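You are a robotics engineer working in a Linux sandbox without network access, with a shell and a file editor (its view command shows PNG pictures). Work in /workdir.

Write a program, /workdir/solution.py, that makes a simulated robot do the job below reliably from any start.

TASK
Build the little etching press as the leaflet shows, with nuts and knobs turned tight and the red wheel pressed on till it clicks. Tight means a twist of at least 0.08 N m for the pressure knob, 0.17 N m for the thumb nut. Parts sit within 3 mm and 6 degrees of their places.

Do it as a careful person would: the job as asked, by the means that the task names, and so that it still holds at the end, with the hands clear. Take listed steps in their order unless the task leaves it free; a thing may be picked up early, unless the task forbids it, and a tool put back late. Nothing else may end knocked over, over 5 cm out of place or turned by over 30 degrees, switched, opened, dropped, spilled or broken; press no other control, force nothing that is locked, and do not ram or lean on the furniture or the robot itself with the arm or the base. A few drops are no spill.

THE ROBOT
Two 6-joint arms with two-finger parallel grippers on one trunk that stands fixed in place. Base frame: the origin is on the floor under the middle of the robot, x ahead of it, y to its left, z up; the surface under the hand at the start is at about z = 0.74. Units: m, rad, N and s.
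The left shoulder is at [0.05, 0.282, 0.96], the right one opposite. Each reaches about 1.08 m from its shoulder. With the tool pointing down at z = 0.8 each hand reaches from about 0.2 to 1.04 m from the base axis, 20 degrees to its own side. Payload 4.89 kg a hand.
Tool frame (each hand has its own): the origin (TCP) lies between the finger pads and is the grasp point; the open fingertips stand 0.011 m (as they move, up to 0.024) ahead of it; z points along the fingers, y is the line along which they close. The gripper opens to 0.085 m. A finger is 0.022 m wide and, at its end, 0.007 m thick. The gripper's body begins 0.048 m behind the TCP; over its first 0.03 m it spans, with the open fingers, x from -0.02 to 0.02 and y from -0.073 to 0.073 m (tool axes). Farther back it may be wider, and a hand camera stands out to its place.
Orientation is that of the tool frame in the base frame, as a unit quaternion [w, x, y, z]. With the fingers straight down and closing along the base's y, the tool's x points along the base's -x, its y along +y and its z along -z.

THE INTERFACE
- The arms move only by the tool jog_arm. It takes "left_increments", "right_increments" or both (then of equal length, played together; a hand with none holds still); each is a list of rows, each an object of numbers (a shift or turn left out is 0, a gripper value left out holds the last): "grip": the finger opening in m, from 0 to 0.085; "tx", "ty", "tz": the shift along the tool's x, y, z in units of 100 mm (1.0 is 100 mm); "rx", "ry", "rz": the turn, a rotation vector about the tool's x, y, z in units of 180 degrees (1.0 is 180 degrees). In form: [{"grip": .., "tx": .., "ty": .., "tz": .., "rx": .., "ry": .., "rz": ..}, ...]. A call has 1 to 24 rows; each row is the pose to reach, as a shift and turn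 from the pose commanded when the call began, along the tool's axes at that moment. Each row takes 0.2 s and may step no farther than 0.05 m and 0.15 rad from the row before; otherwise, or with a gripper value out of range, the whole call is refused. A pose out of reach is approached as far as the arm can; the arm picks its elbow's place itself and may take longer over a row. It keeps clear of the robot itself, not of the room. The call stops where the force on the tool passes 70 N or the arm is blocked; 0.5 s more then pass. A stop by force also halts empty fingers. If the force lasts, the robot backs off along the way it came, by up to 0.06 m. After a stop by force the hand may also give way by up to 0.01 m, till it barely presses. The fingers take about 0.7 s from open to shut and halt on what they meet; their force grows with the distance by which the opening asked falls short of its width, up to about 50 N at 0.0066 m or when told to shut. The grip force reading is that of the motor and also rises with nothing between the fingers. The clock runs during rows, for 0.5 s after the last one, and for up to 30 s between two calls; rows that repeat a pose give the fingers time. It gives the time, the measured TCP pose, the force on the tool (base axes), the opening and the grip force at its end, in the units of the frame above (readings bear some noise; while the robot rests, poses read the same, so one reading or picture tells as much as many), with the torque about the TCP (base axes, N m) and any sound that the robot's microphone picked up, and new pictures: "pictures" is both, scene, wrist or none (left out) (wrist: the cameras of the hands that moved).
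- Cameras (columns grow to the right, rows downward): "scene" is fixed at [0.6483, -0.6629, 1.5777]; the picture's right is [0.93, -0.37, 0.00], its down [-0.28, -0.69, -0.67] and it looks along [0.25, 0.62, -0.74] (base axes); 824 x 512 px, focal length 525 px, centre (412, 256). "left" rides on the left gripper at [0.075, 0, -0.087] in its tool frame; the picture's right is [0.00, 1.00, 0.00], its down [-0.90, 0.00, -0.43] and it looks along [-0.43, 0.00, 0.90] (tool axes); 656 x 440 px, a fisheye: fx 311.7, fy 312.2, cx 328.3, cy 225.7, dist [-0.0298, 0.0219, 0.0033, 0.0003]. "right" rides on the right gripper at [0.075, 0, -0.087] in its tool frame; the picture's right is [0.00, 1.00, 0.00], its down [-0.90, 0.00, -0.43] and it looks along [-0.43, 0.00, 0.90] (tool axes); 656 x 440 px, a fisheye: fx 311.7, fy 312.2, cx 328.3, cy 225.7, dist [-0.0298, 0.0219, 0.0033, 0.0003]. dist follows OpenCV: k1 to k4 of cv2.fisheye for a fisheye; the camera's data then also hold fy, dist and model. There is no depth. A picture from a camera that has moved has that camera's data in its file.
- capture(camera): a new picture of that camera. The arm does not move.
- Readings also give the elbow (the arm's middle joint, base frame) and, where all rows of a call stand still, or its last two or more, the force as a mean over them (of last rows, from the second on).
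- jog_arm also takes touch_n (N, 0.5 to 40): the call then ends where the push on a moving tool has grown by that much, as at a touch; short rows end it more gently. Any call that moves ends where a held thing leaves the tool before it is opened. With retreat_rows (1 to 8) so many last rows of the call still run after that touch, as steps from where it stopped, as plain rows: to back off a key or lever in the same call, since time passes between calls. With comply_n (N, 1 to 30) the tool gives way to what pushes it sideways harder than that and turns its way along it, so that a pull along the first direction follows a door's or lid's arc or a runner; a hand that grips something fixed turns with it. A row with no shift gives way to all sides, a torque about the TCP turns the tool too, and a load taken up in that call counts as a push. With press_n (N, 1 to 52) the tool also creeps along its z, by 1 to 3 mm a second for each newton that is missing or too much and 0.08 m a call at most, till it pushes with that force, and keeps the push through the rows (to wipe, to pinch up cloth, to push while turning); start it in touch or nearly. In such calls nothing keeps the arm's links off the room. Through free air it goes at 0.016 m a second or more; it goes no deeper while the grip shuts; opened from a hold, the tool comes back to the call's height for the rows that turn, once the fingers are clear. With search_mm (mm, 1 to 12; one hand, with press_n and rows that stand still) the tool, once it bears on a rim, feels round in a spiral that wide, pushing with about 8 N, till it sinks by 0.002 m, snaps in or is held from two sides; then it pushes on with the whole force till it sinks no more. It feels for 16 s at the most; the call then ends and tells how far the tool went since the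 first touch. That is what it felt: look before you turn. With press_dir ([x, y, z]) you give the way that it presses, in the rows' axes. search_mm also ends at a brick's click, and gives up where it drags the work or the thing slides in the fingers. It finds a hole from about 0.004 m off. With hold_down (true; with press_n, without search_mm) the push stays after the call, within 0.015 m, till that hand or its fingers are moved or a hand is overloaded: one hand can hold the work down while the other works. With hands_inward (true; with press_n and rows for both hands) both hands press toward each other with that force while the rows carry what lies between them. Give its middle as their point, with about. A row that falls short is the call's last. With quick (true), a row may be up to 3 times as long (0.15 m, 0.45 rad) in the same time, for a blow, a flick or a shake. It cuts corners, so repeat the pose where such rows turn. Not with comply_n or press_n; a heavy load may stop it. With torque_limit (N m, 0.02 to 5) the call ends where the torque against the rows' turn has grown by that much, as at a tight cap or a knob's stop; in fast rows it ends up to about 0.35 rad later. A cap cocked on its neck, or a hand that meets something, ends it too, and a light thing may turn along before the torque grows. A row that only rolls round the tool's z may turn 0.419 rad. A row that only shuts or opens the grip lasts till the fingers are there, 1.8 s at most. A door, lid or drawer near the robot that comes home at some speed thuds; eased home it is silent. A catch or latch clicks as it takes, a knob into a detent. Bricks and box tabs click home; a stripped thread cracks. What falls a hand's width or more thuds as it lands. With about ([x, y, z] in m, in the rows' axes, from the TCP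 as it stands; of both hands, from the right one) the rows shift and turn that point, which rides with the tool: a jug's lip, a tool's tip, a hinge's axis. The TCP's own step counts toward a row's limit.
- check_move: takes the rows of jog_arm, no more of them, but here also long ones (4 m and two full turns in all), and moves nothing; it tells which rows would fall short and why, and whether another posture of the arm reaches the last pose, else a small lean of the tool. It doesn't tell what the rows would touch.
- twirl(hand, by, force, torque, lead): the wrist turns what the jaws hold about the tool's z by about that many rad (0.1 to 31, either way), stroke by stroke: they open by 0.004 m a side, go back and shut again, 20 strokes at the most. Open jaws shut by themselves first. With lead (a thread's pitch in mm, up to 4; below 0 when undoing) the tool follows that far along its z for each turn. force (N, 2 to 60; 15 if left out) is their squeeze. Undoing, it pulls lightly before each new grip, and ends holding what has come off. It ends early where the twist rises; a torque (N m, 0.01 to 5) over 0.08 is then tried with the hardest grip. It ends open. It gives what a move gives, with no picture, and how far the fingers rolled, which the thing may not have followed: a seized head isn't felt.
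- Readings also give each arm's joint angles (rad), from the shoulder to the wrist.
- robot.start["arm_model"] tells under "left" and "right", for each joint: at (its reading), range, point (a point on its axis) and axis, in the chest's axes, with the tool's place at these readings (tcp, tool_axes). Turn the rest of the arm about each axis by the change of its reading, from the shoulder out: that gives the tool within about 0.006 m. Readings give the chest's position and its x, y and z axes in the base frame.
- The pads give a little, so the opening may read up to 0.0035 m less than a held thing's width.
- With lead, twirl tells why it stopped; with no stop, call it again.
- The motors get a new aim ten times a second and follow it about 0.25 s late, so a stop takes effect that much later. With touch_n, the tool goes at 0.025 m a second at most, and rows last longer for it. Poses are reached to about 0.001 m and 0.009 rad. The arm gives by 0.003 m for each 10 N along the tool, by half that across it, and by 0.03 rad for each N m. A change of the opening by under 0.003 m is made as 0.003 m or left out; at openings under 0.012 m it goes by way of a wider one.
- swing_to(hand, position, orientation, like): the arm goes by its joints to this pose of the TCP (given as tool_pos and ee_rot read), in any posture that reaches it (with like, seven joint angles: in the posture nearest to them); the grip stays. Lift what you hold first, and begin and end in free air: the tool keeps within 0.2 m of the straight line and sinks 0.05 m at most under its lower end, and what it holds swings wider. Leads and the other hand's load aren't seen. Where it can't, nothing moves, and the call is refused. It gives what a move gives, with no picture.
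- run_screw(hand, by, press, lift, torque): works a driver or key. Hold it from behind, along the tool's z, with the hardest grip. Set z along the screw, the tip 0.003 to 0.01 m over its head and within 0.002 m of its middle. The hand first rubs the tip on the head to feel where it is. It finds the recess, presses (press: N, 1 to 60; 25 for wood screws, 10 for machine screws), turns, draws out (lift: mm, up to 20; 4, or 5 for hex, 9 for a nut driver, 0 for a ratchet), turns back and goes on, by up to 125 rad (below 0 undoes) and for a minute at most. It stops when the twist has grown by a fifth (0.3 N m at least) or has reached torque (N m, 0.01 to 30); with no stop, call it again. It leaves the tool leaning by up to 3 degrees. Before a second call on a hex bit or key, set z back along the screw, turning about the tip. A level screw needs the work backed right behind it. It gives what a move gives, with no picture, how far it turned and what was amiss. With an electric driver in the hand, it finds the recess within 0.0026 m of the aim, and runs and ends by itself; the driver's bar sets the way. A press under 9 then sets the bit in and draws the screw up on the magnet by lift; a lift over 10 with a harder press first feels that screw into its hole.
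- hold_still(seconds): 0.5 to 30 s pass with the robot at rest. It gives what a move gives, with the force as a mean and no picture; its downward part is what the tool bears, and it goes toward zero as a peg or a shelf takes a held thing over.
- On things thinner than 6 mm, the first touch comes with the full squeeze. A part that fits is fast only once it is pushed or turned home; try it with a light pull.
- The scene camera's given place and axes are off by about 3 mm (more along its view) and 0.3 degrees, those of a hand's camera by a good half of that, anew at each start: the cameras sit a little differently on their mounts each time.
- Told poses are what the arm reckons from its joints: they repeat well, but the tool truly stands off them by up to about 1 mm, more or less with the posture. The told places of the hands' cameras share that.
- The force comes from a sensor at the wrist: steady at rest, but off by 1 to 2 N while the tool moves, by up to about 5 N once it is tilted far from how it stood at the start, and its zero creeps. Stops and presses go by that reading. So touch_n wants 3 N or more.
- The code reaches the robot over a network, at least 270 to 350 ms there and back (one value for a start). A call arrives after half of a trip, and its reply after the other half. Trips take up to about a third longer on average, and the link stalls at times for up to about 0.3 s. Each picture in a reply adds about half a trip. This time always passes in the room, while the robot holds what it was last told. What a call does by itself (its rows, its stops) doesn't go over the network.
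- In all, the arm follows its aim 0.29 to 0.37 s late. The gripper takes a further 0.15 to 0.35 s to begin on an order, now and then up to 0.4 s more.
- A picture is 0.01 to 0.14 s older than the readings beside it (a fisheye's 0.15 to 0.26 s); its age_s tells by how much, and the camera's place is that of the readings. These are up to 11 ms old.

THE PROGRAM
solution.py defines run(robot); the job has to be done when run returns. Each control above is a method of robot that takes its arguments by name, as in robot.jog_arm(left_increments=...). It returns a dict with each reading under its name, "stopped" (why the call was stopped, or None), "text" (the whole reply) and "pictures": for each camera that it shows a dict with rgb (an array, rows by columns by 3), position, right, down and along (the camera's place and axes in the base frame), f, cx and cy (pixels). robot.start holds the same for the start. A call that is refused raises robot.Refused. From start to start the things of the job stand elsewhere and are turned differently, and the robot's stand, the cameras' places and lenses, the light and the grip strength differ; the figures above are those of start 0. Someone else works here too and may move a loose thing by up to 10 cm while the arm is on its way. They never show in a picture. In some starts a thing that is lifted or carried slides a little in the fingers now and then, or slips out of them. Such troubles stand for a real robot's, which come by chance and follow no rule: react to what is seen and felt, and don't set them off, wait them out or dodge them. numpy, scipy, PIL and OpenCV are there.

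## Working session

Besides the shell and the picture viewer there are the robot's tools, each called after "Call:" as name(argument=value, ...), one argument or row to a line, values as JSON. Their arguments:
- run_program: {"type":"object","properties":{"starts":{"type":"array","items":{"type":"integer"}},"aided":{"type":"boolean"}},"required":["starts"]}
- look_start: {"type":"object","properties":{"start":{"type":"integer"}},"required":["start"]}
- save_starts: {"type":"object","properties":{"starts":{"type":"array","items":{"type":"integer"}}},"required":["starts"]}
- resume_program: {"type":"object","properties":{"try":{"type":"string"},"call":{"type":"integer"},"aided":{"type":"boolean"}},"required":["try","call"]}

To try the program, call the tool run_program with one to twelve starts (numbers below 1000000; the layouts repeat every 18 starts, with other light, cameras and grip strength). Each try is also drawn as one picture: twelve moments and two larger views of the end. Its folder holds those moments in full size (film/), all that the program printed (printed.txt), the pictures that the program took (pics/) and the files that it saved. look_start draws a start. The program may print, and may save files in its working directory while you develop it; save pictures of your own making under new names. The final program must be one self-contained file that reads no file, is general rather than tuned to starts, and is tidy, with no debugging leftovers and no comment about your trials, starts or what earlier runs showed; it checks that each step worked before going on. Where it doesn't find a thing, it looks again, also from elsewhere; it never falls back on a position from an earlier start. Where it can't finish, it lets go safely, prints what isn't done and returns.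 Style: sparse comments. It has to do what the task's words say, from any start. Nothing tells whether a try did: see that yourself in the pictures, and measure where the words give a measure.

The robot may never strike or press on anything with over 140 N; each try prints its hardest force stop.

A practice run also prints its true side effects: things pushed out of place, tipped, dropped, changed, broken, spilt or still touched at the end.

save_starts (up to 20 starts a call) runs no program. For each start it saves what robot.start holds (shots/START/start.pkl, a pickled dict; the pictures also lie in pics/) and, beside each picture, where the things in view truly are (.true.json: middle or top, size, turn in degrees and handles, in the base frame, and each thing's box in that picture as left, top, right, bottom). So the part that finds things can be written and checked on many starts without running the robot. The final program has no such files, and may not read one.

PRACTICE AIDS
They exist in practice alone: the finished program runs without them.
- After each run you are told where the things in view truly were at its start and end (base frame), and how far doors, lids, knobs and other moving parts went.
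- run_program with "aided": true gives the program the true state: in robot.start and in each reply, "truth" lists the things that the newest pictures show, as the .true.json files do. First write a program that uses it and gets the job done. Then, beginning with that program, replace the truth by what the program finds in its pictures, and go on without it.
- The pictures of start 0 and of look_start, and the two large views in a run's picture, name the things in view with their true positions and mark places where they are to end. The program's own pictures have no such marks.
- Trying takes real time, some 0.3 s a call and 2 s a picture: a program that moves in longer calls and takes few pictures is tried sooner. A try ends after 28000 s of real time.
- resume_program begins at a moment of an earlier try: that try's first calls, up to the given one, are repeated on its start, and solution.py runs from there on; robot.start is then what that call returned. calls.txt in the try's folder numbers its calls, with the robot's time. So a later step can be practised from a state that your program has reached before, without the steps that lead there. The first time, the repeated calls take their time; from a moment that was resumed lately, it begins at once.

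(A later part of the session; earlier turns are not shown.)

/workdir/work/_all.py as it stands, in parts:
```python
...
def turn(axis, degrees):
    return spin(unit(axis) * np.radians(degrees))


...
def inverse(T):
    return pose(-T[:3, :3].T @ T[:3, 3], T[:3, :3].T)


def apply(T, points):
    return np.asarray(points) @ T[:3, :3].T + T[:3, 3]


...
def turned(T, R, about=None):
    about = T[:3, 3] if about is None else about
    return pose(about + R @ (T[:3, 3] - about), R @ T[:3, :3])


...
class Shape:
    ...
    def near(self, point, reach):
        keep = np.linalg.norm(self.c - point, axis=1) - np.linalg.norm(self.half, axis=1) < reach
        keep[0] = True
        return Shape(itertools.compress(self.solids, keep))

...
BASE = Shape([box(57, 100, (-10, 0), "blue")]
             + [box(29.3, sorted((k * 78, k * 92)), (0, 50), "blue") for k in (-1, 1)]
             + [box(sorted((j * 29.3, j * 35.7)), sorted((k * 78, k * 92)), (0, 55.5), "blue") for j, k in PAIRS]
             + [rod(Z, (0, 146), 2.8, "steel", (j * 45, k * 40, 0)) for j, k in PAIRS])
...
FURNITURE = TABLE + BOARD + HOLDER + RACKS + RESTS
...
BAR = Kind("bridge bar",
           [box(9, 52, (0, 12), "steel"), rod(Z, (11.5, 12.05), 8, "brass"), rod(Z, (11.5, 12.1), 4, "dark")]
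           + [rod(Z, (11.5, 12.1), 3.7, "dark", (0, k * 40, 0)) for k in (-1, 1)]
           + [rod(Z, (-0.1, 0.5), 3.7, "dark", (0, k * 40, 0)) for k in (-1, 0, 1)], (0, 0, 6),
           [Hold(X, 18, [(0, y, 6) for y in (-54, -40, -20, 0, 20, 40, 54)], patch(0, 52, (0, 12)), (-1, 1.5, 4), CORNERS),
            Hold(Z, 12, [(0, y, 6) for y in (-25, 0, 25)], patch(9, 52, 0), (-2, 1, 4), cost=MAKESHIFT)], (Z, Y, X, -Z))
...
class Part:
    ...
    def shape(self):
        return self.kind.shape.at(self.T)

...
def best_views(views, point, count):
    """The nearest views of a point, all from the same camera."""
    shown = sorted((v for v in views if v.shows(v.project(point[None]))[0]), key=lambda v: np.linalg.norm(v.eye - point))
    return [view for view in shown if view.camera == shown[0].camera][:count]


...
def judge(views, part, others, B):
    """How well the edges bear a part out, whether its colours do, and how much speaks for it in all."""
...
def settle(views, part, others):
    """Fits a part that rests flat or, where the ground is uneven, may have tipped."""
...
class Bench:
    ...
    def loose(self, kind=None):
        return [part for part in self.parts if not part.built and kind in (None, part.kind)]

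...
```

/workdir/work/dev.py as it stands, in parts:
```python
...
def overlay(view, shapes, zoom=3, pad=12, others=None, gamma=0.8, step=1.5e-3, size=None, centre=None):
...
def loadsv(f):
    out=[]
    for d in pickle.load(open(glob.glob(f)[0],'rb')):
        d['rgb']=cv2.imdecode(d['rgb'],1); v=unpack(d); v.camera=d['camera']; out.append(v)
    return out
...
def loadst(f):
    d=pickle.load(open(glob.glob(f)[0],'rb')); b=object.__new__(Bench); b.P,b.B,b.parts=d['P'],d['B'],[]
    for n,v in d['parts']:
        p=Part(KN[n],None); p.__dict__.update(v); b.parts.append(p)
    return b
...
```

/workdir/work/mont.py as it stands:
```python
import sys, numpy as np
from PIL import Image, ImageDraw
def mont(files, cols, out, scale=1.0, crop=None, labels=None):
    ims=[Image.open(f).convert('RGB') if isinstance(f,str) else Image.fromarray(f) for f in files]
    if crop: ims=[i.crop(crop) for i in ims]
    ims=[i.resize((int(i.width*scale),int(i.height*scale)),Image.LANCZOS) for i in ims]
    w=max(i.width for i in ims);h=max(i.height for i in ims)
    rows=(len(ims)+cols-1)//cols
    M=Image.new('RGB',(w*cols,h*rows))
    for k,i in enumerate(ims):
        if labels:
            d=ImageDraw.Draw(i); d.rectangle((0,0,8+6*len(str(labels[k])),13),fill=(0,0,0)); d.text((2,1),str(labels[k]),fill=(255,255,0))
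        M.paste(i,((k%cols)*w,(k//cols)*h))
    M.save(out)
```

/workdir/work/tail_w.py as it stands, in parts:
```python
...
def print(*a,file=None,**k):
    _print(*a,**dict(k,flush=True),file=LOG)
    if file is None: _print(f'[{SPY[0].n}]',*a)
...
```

```bash
cd /workdir/src; cat j_build.py; cat ../work/devtools.py ../work/tail_full.py ../work/build.py
```

```text
# ---------------------------------------------------------------- building

class Step:
    """A part's place in the press and the straight way to it, in mm.

    A nut or knob comes to rest short of its place; it has a pitch, and a torque to reach."""

    def __init__(self, kind, place, way, short=0.0, pitch=0.0, torque=0.0):
        self.kind, self.home, self.way = kind, pose(np.array(place) * MM), way * MM
        self.seat, self.pitch, self.torque = shifted(self.home, unit(way) * short * MM), pitch * MM, torque
        self.play = twist((X, Y), (Z,), 2, 1.5) if kind.racked else twist((unit(way),), (), 2)

    def stop(self, P):
        spare = (0.014, 0.007, 0.004) if self.kind.racked else (0.007, 0.004)
        return Stop(P @ self.seat @ self.kind.alike, P[:3, :3] @ self.way, spare)


STEPS = ([Step(FRAME, (x, 0, 0), Z * 153) for x in (45, -45)]
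         + [Step(DRIVE_ROLLER, (0, 0, 34), Z * 99), Step(BED, (0, 0, 50), Z * 75),
            Step(GREY_FELT, (0, 0, 58), Z * 67), Step(CREAM_FELT, (0, 0, 63), Z * 62),
            Step(TOP_ROLLER, (0, 0, 84), Z * 49)]
         + [Step(BLOCK, (x, 0, 90.3), Z * 35) for x in (45, -45)]
         + [Step(BAR, (x, 0, 119), Z * 33) for x in (45, -45)]
         + [Step(NUT, (j * 45, k * 40, 131), Z * 16, 5.8, 1.0, 0.27) for j, k in PAIRS[::-1]]
         + [Step(KNOB, (x, 0, 114), Z * 17, 7.2, 1.25, 0.19) for x in (45, -45)]
         + [Step(WHEEL, (-65, 0, 34), -X * 23)])


def pickup(part):
    return Stop(part.T @ part.kind.alike, part.way, (0.016, 0.008, 0.004))


def perched(view, T):
    """Whether the ends of the bed slant as they do when it lies on top of a guide."""
    ends = Wire(np.array([[(-26, y, 8), (26, y, 8)] for y in (-105, 105)]) * MM)
    flat, *rolled = (fit([view], ends, T @ pose(Z * abs(roll) / 2 * MM, turn(Y, roll)), twist((Y, Z), (), 2),
                         reaches=(5, 3), step=MM)[1] for roll in (0, 5.6, -5.6))
    note("perched", flat, *rolled)
    return max(rolled) > flat + 0.05


class Builder:
    def __init__(self, bench):
        self.bench, self.todo, self.failures, self.in_doubt = bench, list(STEPS), 0, True

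    def take_stock(self):
        bench = self.bench
        bench.take_stock([s.kind for s in STEPS[len(bench.parts) - len(bench.loose()):]], self.todo[0])
        if bench.B is None:
            raise Trouble("the base is not to be seen")

    def room_at(self, step, part):
        """The room as it will be when a step is due."""
        earlier = (s.kind.shape.at(self.bench.P @ s.home) for s in self.todo[:self.todo.index(step)])
        return Room(sum(earlier, self.bench.things(part) + KEEP_OUT.at(self.bench.B)))

    def plan(self, room, part, *stops, makeshift=False):
        """A plan to take a part to these stops. After a failure the order of the grips is shaken up."""
        grips, widths, costs = grips_of(part.kind)
        keep = (costs < MAKESHIFT) | makeshift
        costs = costs + np.random.default_rng(self.failures).random(len(costs)) * self.failures
        return plan_grip(self.bench.arms, room, part.kind, (grips[keep], widths[keep], costs[keep]), [pickup(part), *stops])

    def plan_home(self, room, part, step):
        return self.plan(room, part, step.stop(self.bench.P)) if part.ready else None

    def plan_aside(self, part):
        """A move to a free spot from where the part can go to its seat, or else be turned to a handier side."""
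        bench, kind = self.bench, part.kind
        step = next(step for step in self.todo if step.kind is kind)
        room, later = bench.room(part), self.room_at(step, part)
        places = [list(bench.free_places(part, rest[0])) for rest in rests_of(kind)[:part.side_up + 1]]

        def moves(start, sides):
            for poses in itertools.chain(*places[:sides]):
                for _ in itertools.takewhile(lambda _: poses, range(3)):
                    way = Z * max(HOVER, 0.65 * np.ptp(kind.skin @ poses[0][2, :3]))
                    plan = self.plan(room, start, Stop(poses, way, (0.012, 0.007)), makeshift=True)
                    if not plan:
                        break
                    yield plan, Part(kind, plan.visits[1].T, way)
                    taken = (plan.visits[1].T @ kind.alike)[:, :3, :3]
                    poses = [T for T in poses if np.abs(taken - T[:3, :3]).max((1, 2)).min() > 0.55]

        options = []
        for plan, there in moves(part, len(places)):
            if self.plan_home(later, there, step):
                return plan
            options.append((plan, there))
        return next((plan for plan, there in options if any(moves(there, there.side_up))), None)

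    def move_aside(self, part):
        plan = self.plan_aside(part)
        if plan:
            note("aside", part.kind.name, plan.cost, plan.arm.name, [angle((v.T @ plan.grip)[:3, 2], -Z) for v in plan.visits], apply(inverse(self.bench.B), plan.visits[1].T[:3, 3]) / MM, angle(plan.visits[1].T[:3, 2], Z))
            was_ready = part.ready
            pick(self.bench, part, plan)
            set_down(self.bench, plan.arm, plan.visits[1])
            if part.ready and not was_ready:
                self.take_stock()
        return plan is not None

    def make_room(self):
        """Moves away the parts that the growing press would hem in."""
        for step in {step.kind: step for step in self.todo[2:]}.values():
            for part in self.bench.loose(step.kind):
                if part in self.bench.parts and BASE.at(self.bench.P).distance(part.middle[None])[0] < 0.06 and not part.kind.racked:
                    if not self.plan(self.room_at(step, part), part):
                        self.move_aside(part)

    def choose(self, step):
        """The handiest part for a step and the plan for it. Rearranges the parts where there is none."""
        bench, moved = self.bench, []
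        for _ in range(5):
            parts = bench.loose(step.kind)
            if not parts:
                raise Trouble("it is not to be seen")
            options = [(part, self.plan_home(bench.room(part), part, step)) for part in parts]
            part, plan = min(options, key=lambda option: option[1].cost if option[1] else np.inf)
            if plan:
                note("plan", part.kind.name, plan.cost, plan.arm.name, [round(angle((v.T @ plan.grip)[:3, 2], -Z)) for v in plan.visits], plan.grip[:3, 3] / MM, [round(v.opening / MM) for v in plan.visits])
                return part, plan
            neighbours = [p for p in bench.loose() if p not in parts + moved and p.kind.size < 0.11
                          and p.shape.distance(apply(part.T, part.kind.skin)).min() < 0.05]
            moved.append(next((p for p in parts + neighbours if self.move_aside(p)), None))
            if moved[-1] is None:
                break
        raise Trouble("no hand can get at it")

    def inspect(self, arm, part, place):
        """The part's pose and that of its place as the hand's camera sees both; None if the part isn't there."""
        bench, views = self.bench, [arm.view()]
        for side in (1, -1, 0):
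            part.T = bench.P @ place
            seat = bench.sight(views, part) @ place
            T, support = refit(views, part.kind, seat, self.todo[0].play, bench.things(part), (6, 4, 3))
            note("inspect", support, (T[:3, 3] - seat[:3, 3]) / MM, np.degrees(gap(T, seat)[1]), view=views[-1], shapes=[part.kind.shape.at(T)], others=bench.things(part))
            if support > 0.24:
                return T, seat
            if side:
                above = pose(seat[:3, 3] * [1, 1, 0] + [-0.03, side * 0.04, 0.97], DOWN)
                views = views[side > 0:] + [bench.go(arm, arm.drawn_in(above), WIDE_OPEN, True)]
        return None

    def insert(self, part, step, plan):
        """Puts the held part in its seat, and moves it again where it is seen to sit off."""
        bench, arm, visit = self.bench, plan.arm, plan.visits[1]
        place = inverse(bench.P) @ visit.T
        arm.clicked = bench.other(arm).clicked = False
        for _ in range(4):
            visit = visit._replace(T=bench.P @ place)
            view = bring(bench, arm, visit)
            if not still_suits(bench, arm, visit):
                raise Trouble("it has slid too far in the fingers")
            if lower(arm, bench.sight([view], part) @ place, visit.way):
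                break
        else:
            raise Trouble("it does not go in")
        for limit in (2.0, 2.2, 2.4, 2.6) if part.kind.racked else (2.8, 2.8):
            if step.kind is BED:
                wag(arm)
            release(arm, visit)
            seen = self.inspect(arm, part, place)
            if seen is None:
                raise Trouble("it is not to be seen in its seat")
            far, wide = gap(*seen)
            level = step.kind is not BED or not perched(arm.view(), seen[0])
            if far < limit * MM and wide < 0.045 and level or step.kind is WHEEL:
                part.T = bench.P @ place
                part.built = True
                return
            part.T, seat = (shifted(T, Z * (visit.T - seen[1])[2, 3]) for T in seen)
            bench.go(arm, shifted(part.T @ plan.grip, visit.way), visit.opening)
            close_on(arm, part, plan.grip, plan.width)
            lift(arm, unit(visit.way) * 0.008)
            if not lower(arm, seat, unit(visit.way) * 0.008):
                break
        raise Trouble("it does not sit right")

    def fingertips_at(self, arm, spot, leans, way):
        """Brings the shut fingers, in the first lean that suits, along a way till their leading edge touches a spot."""
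        spot, way = apply(self.bench.P, np.array(spot) * MM), self.bench.P[:3, :3] @ way
        for lean in leans:
            R = self.bench.P[:3, :3] @ lean @ DOWN
            edge = R @ [-11 * MM * np.sign(R[:, 0] @ way), 0, tip_of(0)]
            hand = pose(spot - edge, R)
            if arm.reaches(hand) and arm.reaches(shifted(hand, way)):
                self.bench.travel(arm, shifted(hand, way), 0.0)
                arm.move(shifted(hand, -unit(way) * 0.004), 0.015, touch_n=6)
                note("touched", (arm.T - hand)[:3, 3] / MM, arm.force, arm.reply.get("heard"))
                return
        raise Trouble("a place is out of reach")

    def press_on(self, part, step):
        """Pushes the wheel by its cap, harder and harder, till it clicks. The other hand keeps the press from sliding."""
        bench = self.bench
        (helper, arm), out = bench.arms, bench.P[:3, :3] @ unit(step.way)
        bench.park(helper)
        self.fingertips_at(arm, (-73.5, 0, 34), [turn(Y, -lean) for lean in (45, 38, 30)], -X * 0.025)
        start, helping = arm.T[:3, 3], False
        for force in (16, 22, 28, 34, 40, 46, 52):
            if arm.clicked or (start - arm.T[:3, 3]) @ out > 0.012:
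                break
            if force > 35 and not helping:
                leans = [turn(Y, -lean) @ turn(X, 8 * helper.side) for lean in (0, 8, 15, 22)]
                self.fingertips_at(helper, (0, -91 * helper.side, 58), leans, Z * 0.06)
                helper.press(-Z, 30, 6, hold_down=True)
                helping = True
            arm.press(-out, force, 4)
            note("pushed", force, (arm.T[:3, 3] - start) / MM, arm.force, arm.reply.get("heard"))
        lift(arm, out * 0.03)
        if helping:
            lift(helper, Z * 0.06)
        if not (arm.clicked or helper.clicked):
            bench.park(helper)
            arm.grip(WIDE_OPEN, look=True)
            if self.inspect(arm, part, step.seat) is None:
                bench.parts.remove(part)
            raise Trouble("it does not click")

    def install(self, step):
        bench = self.bench
        part = next((p for p in bench.parts if p.built and p.kind is step.kind
                     and gap(p.T, bench.P @ step.seat)[0] < 0.02), None)
        if part is None:
            part, plan = self.choose(step)
            pick(bench, part, plan)
            self.insert(part, step, plan)
        if step.kind is WHEEL and not any(arm.clicked for arm in bench.arms):
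            self.press_on(part, step)
        if step.pitch:
            arm, tight = screw_down(bench, part, step)
            seen = self.inspect(arm, part, step.home)
            if seen is None:
                bench.parts.remove(part)
                raise Trouble("it is not to be seen on its thread")
            if not tight or gap(*seen)[0] > 3 * MM:
                part.T = bench.P @ step.home @ inverse(seen[1]) @ seen[0]
                raise Trouble("it is not screwed down tight")

    def free_hands(self):
        """Puts back what a hand still holds, and takes the hands out of the way."""
        bench = self.bench
        for arm in bench.arms:
            if holds(arm):
                set_down(bench, arm, arm.part.origin)
            elif arm.part:
                bench.parts.remove(arm.part)
                arm.part = None
            elif arm.opening < arm.width - 0.002:
                arm.grip(arm.width + 0.008)
        for arm in bench.arms if bench.surveys else ():
            try:
                bench.park(arm)
            except Trouble:
                arm.move(shifted(arm.aim, Z * 0.08), 0.02, touch_n=15)
                bench.park(arm)

    def build(self):
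        bench = self.bench
        while self.todo and self.failures < 5:
            step = self.todo[0]
            try:
                if self.in_doubt:
                    self.free_hands()
                    self.take_stock()
                    self.in_doubt = False
                    self.make_room()
                note("step", len(STEPS) - len(self.todo), builder=self)
                self.install(step)
                self.todo, self.failures = self.todo[1:], 0
            except Trouble as trouble:
                print(f"{step.kind.name}: {trouble}")
                note("trouble", builder=self)
                self.failures, self.in_doubt = self.failures + 1, not isinstance(trouble, Mistaken)

    def finish(self):
        """Leaves both hands empty and clear."""
        try:
            self.free_hands()
        except Trouble as trouble:
            print(f"Clearing the hands: {trouble}")
            for arm in filter(holds, self.bench.arms):
                arm.move(shifted(arm.aim, -Z * (arm.aim[2, 3] - self.bench.B[2, 3] - TABLE_TOP)), touch_n=6)
                release(arm, Visit(None, Z * 0.08, arm.width + 0.008))


def run(robot):
    builder = Builder(Bench(robot))
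    builder.build()
    builder.finish()
    print("Not done: " + ", ".join(step.kind.name for step in builder.todo) if builder.todo else "The press is built.")
import pickle, base64, zlib, time
np.set_printoptions(precision=2,suppress=True,linewidth=170)
class Spy:
    def __init__(s,robot): s.robot=robot; s.start=robot.start; s.Refused=robot.Refused; s.n=0; s.loud=False; s.t=robot.start['time_s']
    def __getattr__(s,name):
        f=getattr(s.robot,name)
        def call(**kw):
            r=f(**kw); s.n+=1; s.t=r.get('time_s',s.t)
            if s.loud: print('   #',s.n,name,{k:(len(v) if isinstance(v,list) and 'incr' in k else v) for k,v in kw.items()},'\n     ',' | '.join(l for l in r['text'].splitlines() if not l.startswith(('chest','left_joint','right_joint','left_elbow','right_elbow','left joints','right joints','left_ee','right_ee','time_s')) and not l.startswith('left_' if 'right_increments' in kw or kw.get('hand')=='right' else 'right_')))
            return r
        return call
def pack_view(v): return dict(camera=getattr(v,'camera',None),T=v.T,tool=getattr(v,'tool',None),focal=v.focal,centre=v.centre,lens=v.lens,rgb=v.rgb.astype(np.uint8))
def overlay(view, shapes, zoom=3, pad=14, others=None, gamma=0.8, step=1.5e-3, size=(640,480)):
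    pts=[view.project(s.outline(view,sum(shapes[:k]+shapes[k+1:],others) if others else (sum((shapes[:k]+shapes[k+1:])[1:],(shapes[:k]+shapes[k+1:])[0]) if len(shapes)>1 else None),step)[0]) for k,s in enumerate(shapes)]
    allp=np.vstack(pts)
    if not len(allp): allp=np.array([[0,0],[655,439.]])
    lo=np.maximum(allp.min(0)-pad,0).astype(int); hi=np.minimum(allp.max(0)+pad,view.rgb.shape[1::-1]).astype(int)
    zoom=min(size[0]/(hi-lo)[0],size[1]/(hi-lo)[1],6)
    im=(255*(view.rgb[lo[1]:hi[1],lo[0]:hi[0]]/255)**gamma).astype(np.uint8)
    im=cv2.resize(im,None,fx=zoom,fy=zoom,interpolation=cv2.INTER_CUBIC)
    for k,p in enumerate(pts):
        for u in (p-lo+0.5)*zoom-0.5: cv2.circle(im,(int(u[0]*16),int(u[1]*16)),10,[(0,255,0),(255,0,255),(0,255,255),(255,0,0)][k%4],-1,cv2.LINE_AA,4)
    return im
SPY=[None]; COUNT=[0]; LOG=open('log.txt','w')
def note(*words,view=None,shapes=None,others=None,builder=None,survey=None):
    n=SPY[0].n if SPY[0] else 0
    t0=time.process_time()
    print(f'[{n} {SPY[0].t if SPY[0] else 0:.0f}s]',*[f'{w:.2f}' if isinstance(w,(float,np.floating)) else w for w in words],flush=True,file=LOG)
    if view is not None:
        COUNT[0]+=1
        cv2.imwrite(f'o_{n:03d}_{COUNT[0]:03d}_{words[0]}.jpg',overlay(view,shapes,others=others)[...,::-1],[1,92])
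        pickle.dump(dict(pack_view(view),rgb=cv2.imencode('.jpg',view.rgb.astype(np.uint8),[1,97])[1],hand=view.hand.solids,shapes=[s.solids for s in shapes],others=others and others.solids),open(f'v_{n:03d}_{COUNT[0]:03d}_{words[0]}.pkl','wb'))
    if builder is not None: dump(builder,'_'.join(map(str,words)))
    if survey is not None: pickle.dump([dict(pack_view(v),rgb=cv2.imencode('.jpg',v.rgb.astype(np.uint8),[1,97])[1]) for v in survey],open(f'survey_{n:03d}.pkl','wb'))
KINDS={k.name:k for k in (FRAME,DRIVE_ROLLER,TOP_ROLLER,BED,GREY_FELT,CREAM_FELT,BLOCK,BAR,NUT,KNOB,WHEEL)}
def dump(B,name):
    b=B.bench
    d=dict(P=b.P,B=b.B,surveys=b.surveys,todo=len(B.todo),failures=B.failures,in_doubt=B.in_doubt or name=='trouble',
           parts=[(p.kind.name,{k:(tuple(v) if k=='origin' and v else v) for k,v in p.__dict__.items() if k!='kind'}) for p in b.parts],
           arms=[dict(aim=a.aim,mount=a.mount,root=a.root,limits=a.limits,opening=a.opening,clicked=a.clicked,part=None if a.part is None else b.parts.index(a.part)) for a in b.arms],n=SPY[0].n)
    pickle.dump(d,open(f'st_{SPY[0].n:03d}_{name}.pkl','wb'))
def restore(robot,d=None):
    d=d or pickle.loads(zlib.decompress(base64.b64decode(STATE)))
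    spy=SPY[0]=Spy(robot); spy.n=d['n']
    b=object.__new__(Bench); b.P,b.B,b.surveys=d['P'],d['B'],d['surveys']; b.parts=[]; b.arms=[]
    for name,v in d['parts']:
        p=Part(KINDS[name],None); p.__dict__.update(v); b.parts.append(p)
        if p.origin: p.origin=Visit(*p.origin)
    for name,v in zip(('left','right'),d['arms']):
        a=object.__new__(Arm); a.robot,a.name,a.side=spy,name,1 if name=='right' else -1
        a.clicked=False; a.__dict__.update(v); a.part=None if v['part'] is None else b.parts[v['part']]; a.read(robot.start); b.arms.append(a)
    B=Builder(b); B.todo=STEPS[len(STEPS)-d['todo']:]; B.failures,B.in_doubt=d['failures'],d['in_doubt']
    return B
_run=run
_print=print
def print(*a,file=None,**k):
    _print(*a,**dict(k,flush=True),file=LOG)
    if file is None: _print(f'[{SPY[0].n}]',*a)
def run(robot):
    import traceback
    SPY[0]=Spy(robot)
    if STATE:
        B=restore(robot); globals()['Builder']=lambda bench: B; globals()['Bench']=lambda robot: None
    try: _run(SPY[0])
    except Exception: print('CRASH',traceback.format_exc()[-900:])
    print('cpu',round(time.process_time()),'time',SPY[0].t)
"""python3 build.py [tail.py [state.pkl]] -> solution.py"""
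import sys, glob, base64, zlib
src=''.join(open(f).read() for f in sorted(glob.glob('/workdir/src/[a-y]_*.py')))
if len(sys.argv)>1:
    blob=base64.b64encode(zlib.compress(open(sys.argv[2],'rb').read())).decode() if len(sys.argv)>2 else ''
    src+='\n\nSTATE=%r\n'%blob+open('/workdir/work/devtools.py').read()+'\n'+open(sys.argv[1]).read()
compile(src,'solution.py','exec')
open('/workdir/solution.py','w').write(src)
print(len(src.splitlines()),'lines')
```

```bash
cd /workdir/work; cat t_all.py; cat /tmp/b.txt; ls /workdir/runs | tr '\n' ' '; cat /tmp/bash_jobs.1000/b452be077192/stdout; cat dev.py; cat t_re.py
```

```text
"""t_all.py run... : full detection on a run's first survey, compared with what that run found"""
from dev import *
import _all
LOG=[]; _all.note=lambda *w,**k: LOG.append(w)
for run in sys.argv[1:]:
    d='/workdir/runs/'+run; views=loadsv(sorted(glob.glob(d+'/survey_*'))[0]); b=loadst(sorted(glob.glob(d+'/st_*'))[0]); LOG.clear(); t=time.time()
    F=find_parts(views,b.B,[s.kind for s in STEPS],BASE.at(b.B)); out=[]
    for p,w in zip(F,LOG):
        q=min(b.loose(p.kind) or [p],key=lambda q:np.linalg.norm(q.middle-p.middle)); dd=np.linalg.norm(q.middle-p.middle)*1e3; a=np.degrees(min(gap(p.T@A,q.T)[1] for A in p.kind.alike))
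        if dd>1.5 or a>9 or w[3]<0.3 or q is p: out.append(f'{p.kind.name[-6:]} e{w[3]:.2f} d{dd:.0f} a{a:.0f} s{q.side_up}>{p.side_up}'+(f' at{np.round(w[4])}' if dd>1.5 or a>9 else ''))
    print(run,len(F),f'{time.time()-t:.0f}s','; '.join(out),flush=True)
029_start1075 18 84s 
029_start47 18 77s 
029_start50 18 57s 
029_start51 18 65s 
029_start52 18 67s ge bar e0.55 d0 a180 s0>3 at[ -21. -316.   -6.]; roller e0.29 d0 a0 s0>0; roller e0.29 d0 a0 s0>0
030_start1050 18 68s 
030_start1051 18 67s 
030_start1071 18 59s ge bar e0.53 d0 a180 s0>3 at[ -42. -190.   -6.]
030_start36 17 63s m felt e0.70 d0 a0 s0>0; mb nut e0.57 d3 a8 s0>0 at[-214.  -14.  -12.]; e knob e0.61 d98 a99 s0>2 at[-154. -289.   18.]
002_start0 003_start0 004_start0 005_start0 006_start0 007_start0 008_start0 009_start0 010_start0 011_start0 012_start0 013_start0 014_start0 015_start0 016_start0 017_start1 017_start10 017_start11 017_start13 017_start2 017_start3 017_start4 017_start5 017_start6 017_start7 017_start8 017_start9 018_start21 018_start22 018_start23 018_start25 018_start26 018_start27 018_start28 018_start30 018_start31 018_start32 018_start34 018_start35 019_start0 019_start21 019_start23 019_start25 020_start0 020_start21 021_start1 021_start10 021_start11 021_start13 021_start2 021_start30 021_start4 021_start5 021_start6 021_start7 021_start8 021_start9 022_start4 023_start4 023_start5 023_start7 024_start36 024_start37 024_start38 024_start39 024_start40 024_start41 024_start42 024_start43 024_start44 024_start45 029_start1007 029_start1036 029_start1048 029_start1052 029_start1056 029_start1075 029_start47 029_start50 029_start51 029_start52 030_start1050 030_start1051 030_start1071 030_start36 030_start46 030_start48 030_start49 030_start53 030_start55 030_start57 031_start49 032_start49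 import sys, json, glob, os, pickle, time
sys.path.insert(0,'/workdir/work')
from PIL import Image
from mont import mont
def _src(skip=()):
    return ''.join(open(f).read() for f in sorted(glob.glob('/workdir/src/[a-y]_*.py')))
open('/workdir/work/_all.py','w').write(_src())
from _all import *
import _all
np.set_printoptions(precision=2,suppress=True,linewidth=170)
def pic(p):
    p=p.replace('.png','')
    d=json.load(open(p+'.json')); d['rgb']=np.array(Image.open(p+'.png').convert('RGB')); return d
def lv(p): return View(pic(p))
def qpose(p,q): return pose(p,Rotation.from_quat(np.roll(q,-1)).as_matrix())
def overlay(view, shapes, zoom=3, pad=12, others=None, gamma=0.8, step=1.5e-3, size=None, centre=None):
    pts=[view.project(s.outline(view,others,step)[0]) for s in shapes]
    allp=np.vstack(pts)
    if not len(allp): allp=np.array([[0,0],[655,439.]])
    lo=np.maximum(allp.min(0)-pad,0).astype(int); hi=np.minimum(allp.max(0)+pad,view.rgb.shape[1::-1]).astype(int)
    if size: zoom=min(size[0]/(hi-lo)[0],size[1]/(hi-lo)[1])
    im=(255*(view.rgb[lo[1]:hi[1],lo[0]:hi[0]]/255)**gamma).astype(np.uint8)
    im=cv2.resize(im,None,fx=zoom,fy=zoom,interpolation=cv2.INTER_CUBIC)
    for k,p in enumerate(pts):
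        for u in (p-lo+0.5)*zoom-0.5: cv2.circle(im,(int(u[0]*16),int(u[1]*16)),14,[(0,255,0),(255,0,255),(0,255,255),(255,0,0)][k%4],-1,cv2.LINE_AA,4)
    return im

def ray(v,uv):
    uv=np.asarray(uv,float); q=(uv-v.centre)/v.focal
    r=np.linalg.norm(q,axis=-1,keepdims=True)+1e-12; t=r.copy()
    if v.lens is None: t=np.arctan(r)
    else:
        for _ in range(8): t=r/v.bend(t)
    return np.concatenate([q/r*np.sin(t),np.cos(t)],-1)@v.T[:3,:3].T
def on_plane(v,uv,k,val):
    d=ray(v,uv); return v.eye+d*((val-v.eye[k])/d[...,k])[...,None]
_K={}
def cal(run,hand,start):
    key=(run,hand)
    if key not in _K:
        s=pickle.load(open(f'/workdir/shots/{start}/start.pkl','rb'))
        H=qpose(s[hand+'_tool_pos'],s[hand+'_ee_rot'])
        v=View(s['pictures'][hand]).moved(inverse(H))
        C,sup=mount_error([v])
        _K[key]=(v.T,inverse(C)@v.T)
        print('cal',hand,C[:3,3]*1000,sup)
    return _K[key]
def cv(run,n,hand,start=0):
    told,true=cal(run,hand,start)
    v=lv(f'/workdir/runs/{run}/pics/{n:03d}_{hand}')
    H=v.T@inverse(told); v.T=H@true; v.H=H
    return v
def grid(v,o,ex,ey,x0,x1,y0,y1,res,step=5,gain=1.3):
    o=np.asarray(o,float)*MM
    a,b=np.meshgrid(np.arange(x0,x1,res),np.arange(y1,y0,-res))
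    m=v.project(o+(a[...,None]*np.asarray(ex)+b[...,None]*np.asarray(ey))*MM).astype(np.float32)
    im=np.clip(cv2.remap(v.rgb,m[...,0],m[...,1],cv2.INTER_CUBIC),0,255)
    im=(255*(im/255.)**(1/gain)).astype(np.uint8); ov=im.copy()
    for x in np.arange(np.ceil(x0/step)*step,x1,step):
        u=int(round((x-x0)/res)); cv2.line(ov,(u,0),(u,im.shape[0]),(0,255,255),1)
        if round(x/step)%2==0: cv2.putText(im,'%d'%round(x),(u+1,im.shape[0]-3),0,0.35,(255,0,0),1)
    for y in np.arange(np.ceil(y0/step)*step,y1,step):
        u=int(round((y1-y)/res)); cv2.line(ov,(0,u),(im.shape[1],u),(0,255,255),1)
        if round(y/step)%2==0: cv2.putText(im,'%d'%round(y),(1,u-1),0,0.35,(255,0,0),1)
    return cv2.addWeighted(im,0.75,ov,0.25,0)
def unpack(d):
    v=object.__new__(View); v.T,v.tool,v.focal,v.centre,v.lens=d['T'],d['tool'],d['focal'],d['centre'],d['lens']
    v.rgb=d['rgb']; v.soft=cv2.GaussianBlur(v.rgb.astype(np.uint16)*256,(0,0),0.7); v.hand=hand_at(d.get('width',0.085))[0].at(v.tool); return v
def survey(run): return [unpack(d) for d in pickle.load(open(glob.glob(f'/workdir/runs/{run:03d}_*/survey.pkl')[0],'rb'))]
def loadv(f):
    f=glob.glob(f)[0]; d=pickle.load(open(f,'rb')); d['rgb']=cv2.imdecode(d['rgb'],1)
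    v=unpack(d); v.hand=Shape(d['hand']); v.camera=d['camera']; v.shapes=[Shape(s) for s in d['shapes']]; v.others=d['others'] and Shape(d['others']); return v
def loadsv(f):
    out=[]
    for d in pickle.load(open(glob.glob(f)[0],'rb')):
        d['rgb']=cv2.imdecode(d['rgb'],1); v=unpack(d); v.camera=d['camera']; out.append(v)
    return out
KN={k.name:k for k in (FRAME,DRIVE_ROLLER,TOP_ROLLER,BED,GREY_FELT,CREAM_FELT,BLOCK,BAR,NUT,KNOB,WHEEL)}
def loadst(f):
    d=pickle.load(open(glob.glob(f)[0],'rb')); b=object.__new__(Bench); b.P,b.B,b.parts=d['P'],d['B'],[]
    for n,v in d['parts']:
        p=Part(KN[n],None); p.__dict__.update(v); b.parts.append(p)
    return b
_all.note=lambda *w,**k: print(*[f'{x:.2f}' if isinstance(x,(float,np.floating)) else x for x in w])
"""t_re.py RUN survey_call state_glob kind... : re-find kinds in a saved survey, other parts known from a state"""
from dev import *
run,n=sys.argv[1],int(sys.argv[2]); b=loadst(f'/workdir/runs/{run}/{sys.argv[3]}'); views=loadsv(f'/workdir/runs/{run}/survey_{n:03d}*')
kinds=[next(k for k in KN.values() if a in k.name) for a in sys.argv[4:]]
b.parts=[p for p in b.parts if p.built or p.kind not in kinds]
t=time.time(); F=find_parts(views,b.B,kinds,sum((p.shape for p in b.loose()),b.press())); print(f'{time.time()-t:.0f}s',[(p.middle*1e3,p.side_up,round(angle(p.T[:3,:3]@p.kind.ups[p.side_up],Z),1)) for p in F])
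ims=[]
for p in F:
    for v in best_views(views,p.middle,3)[::2]: ims.append(overlay(v,[p.shape],pad=25,size=(390,390),others=b.things(p)))
W=np.zeros((390,390*max(1,len(ims)),3),np.uint8)
for k,im in enumerate(ims): W[:im.shape[0],k*390:k*390+im.shape[1]]=im[:390,:390]
Image.fromarray(W).save(os.environ.get('OUT','/tmp/m.png'))
```

```bash
cd /workdir/work; export OMP_NUM_THREADS=1 OPENBLAS_NUM_THREADS=1; head -30 ../runs/030_start36/log.txt | cut -c1-150; ls ../runs/030_start36 | grep -v '^o_\|^v_' | head -30
cat > t_bar.py <<'EOF'
from dev import *
import _all
for run,at in (('029_start52',(-21,-316,-6)),('030_start1071',(-42,-190,-6))):
    d='/workdir/runs/'+run; views=loadsv(sorted(glob.glob(d+'/survey_*'))[0]); b=loadst(sorted(glob.glob(d+'/st_*'))[0])
    p=min(b.loose(BAR),key=lambda q:np.linalg.norm(apply(inverse(b.B),q.middle)*1e3-at))
    best=best_views(views,p.middle,6); others=(BASE.at(b.B)+FURNITURE.at(b.B)).near(p.middle,0.2)
    for flip in (0,180):
        q=Part(BAR,turned(p.T,turn(p.T[:3,1],flip),p.middle)); settle(best,q,others)
        print(run,flip,judge(best,q,others,b.B))
    ims=[overlay(v,[p.shape],pad=25,size=(390,390),others=others) for v in best]
    W=np.zeros((780,390*3,3),np.uint8)
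    for k,im in enumerate(ims): W[k//3*390:k//3*390+im.shape[0],k%3*390:k%3*390+im.shape[1]]=im[:390,:390]
    Image.fromarray(W).save('/tmp/bar_'+run+'.png')
EOF
python3 t_bar.py
```

```text
[20 52s] found side frame 0.45 0.69 [105.57 199.63  44.88] 0.00
[20 52s] found side frame 0.45 0.61 [105.13 334.96  45.06] 0.00
[20 52s] found press bed 0.45 0.59 [ 21.94 270.08  -0.67] 0.00
[20 52s] found bridge bar 0.45 0.62 [ -61.55 -366.36   -6.09] 0.00
[20 52s] found bridge bar 0.45 0.65 [ -25.59 -191.03   -5.82] 0.00
[20 52s] found red wheel 0.45 0.63 [  82.58 -330.13   14.86] 0.00
[20 52s] found bearing block 0.45 0.49 [ -98.59 -107.1     0.15] 0.00
[20 52s] found pressure knob 0.45 0.48 [-204.   -369.5    -6.73] 97.91
[20 52s] found thumb nut 0.45 0.67 [ -94.6  -283.05   -4.1 ] 0.00
[20 52s] found thumb nut 0.45 0.70 [-173.49 -172.01   -3.94] 0.00
[20 52s] found thumb nut 0.45 0.65 [  -0.35 -290.18   -3.82] 0.00
[20 52s] found thumb nut 0.45 0.58 [-214.16  -13.65  -11.77] 20.94
[20 52s] found pressure knob 0.45 0.62 [-153.58 -289.09   18.33] 0.00
[20 52s] found drive roller 0.35 0.42 [  71.49 -170.46    4.11] 0.00
[20 52s] found top roller 0.35 0.38 [  71.06 -240.31    4.12] 0.00
[20 52s] found bearing block 0.35 0.43 [-138.23   40.89   -0.26] 0.00
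[20 52s] stock 16 18 
[40 138s] found drive roller 0.35 0.38 [  70.99 -170.51    4.04] 0.00
[40 138s] found bearing block 0.35 0.38 [-100.08 -108.48   -0.31] 0.00
[40 138s] found top roller 0.30 0.30 [  70.7  -240.66    3.98] 0.00
[40 138s] stock 14 18 
[60 223s] found press bed 0.45 0.61 [ 22.25 270.14  -0.66] 0.00
[60 223s] found grey felt 0.45 0.50 [-66.91 269.97  -1.99] 0.00
[60 223s] stock 16 18 ['press bed', 'grey felt', 'cream felt', 'pressure knob']
[60 223s] step 0
[60 223s] plan side frame 4.06 left [38, 38] [  0.    18.6  114.65] [30, 21]
[62 261s] hover side frame 0.67 [ 0.   -0.59  0.  ] 0.17
[65 266s] closed 14.00 14.00 [-0.11  0.52  0.44] [0.1 1.3 1.2]
[67 272s] held 0.61 0.61 [-0.18 -0.09 -0.27] [-0.24  0.76  0.06]
[67 272s] press 0.65 [ 0.16 -0.86 -0.02] [-0.03  0.01  0.12] [0. 0. 0.]
calls.txt
film
film.png
log.txt
pics
printed.txt
solution.py
st_060_step_0.pkl
st_072_step_1.pkl
st_087_step_2.pkl
st_100_step_3.pkl
st_115_step_4.pkl
st_127_step_5.pkl
st_127_trouble.pkl
st_187_step_5.pkl
st_187_trouble.pkl
st_247_step_5.pkl
st_247_trouble.pkl
st_307_step_5.pkl
st_307_trouble.pkl
st_367_step_5.pkl
st_367_trouble.pkl
survey_020.pkl
survey_040.pkl
survey_060.pkl
survey_147.pkl
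survey_167.pkl
survey_187.pkl
survey_207.pkl
survey_227.pkl
029_start52 0 (np.float64(0.5369740133878247), np.True_, np.float64(152.24020149135748))
029_start52 180 (np.float64(0.5563032783338006), np.True_, np.float64(159.27454542358495))
030_start1071 0 (np.float64(0.5181020651193661), np.False_, np.float64(149.7402641654763))
030_start1071 180 (np.float64(0.5267357173049708), np.True_, np.float64(151.80479708948488))
```

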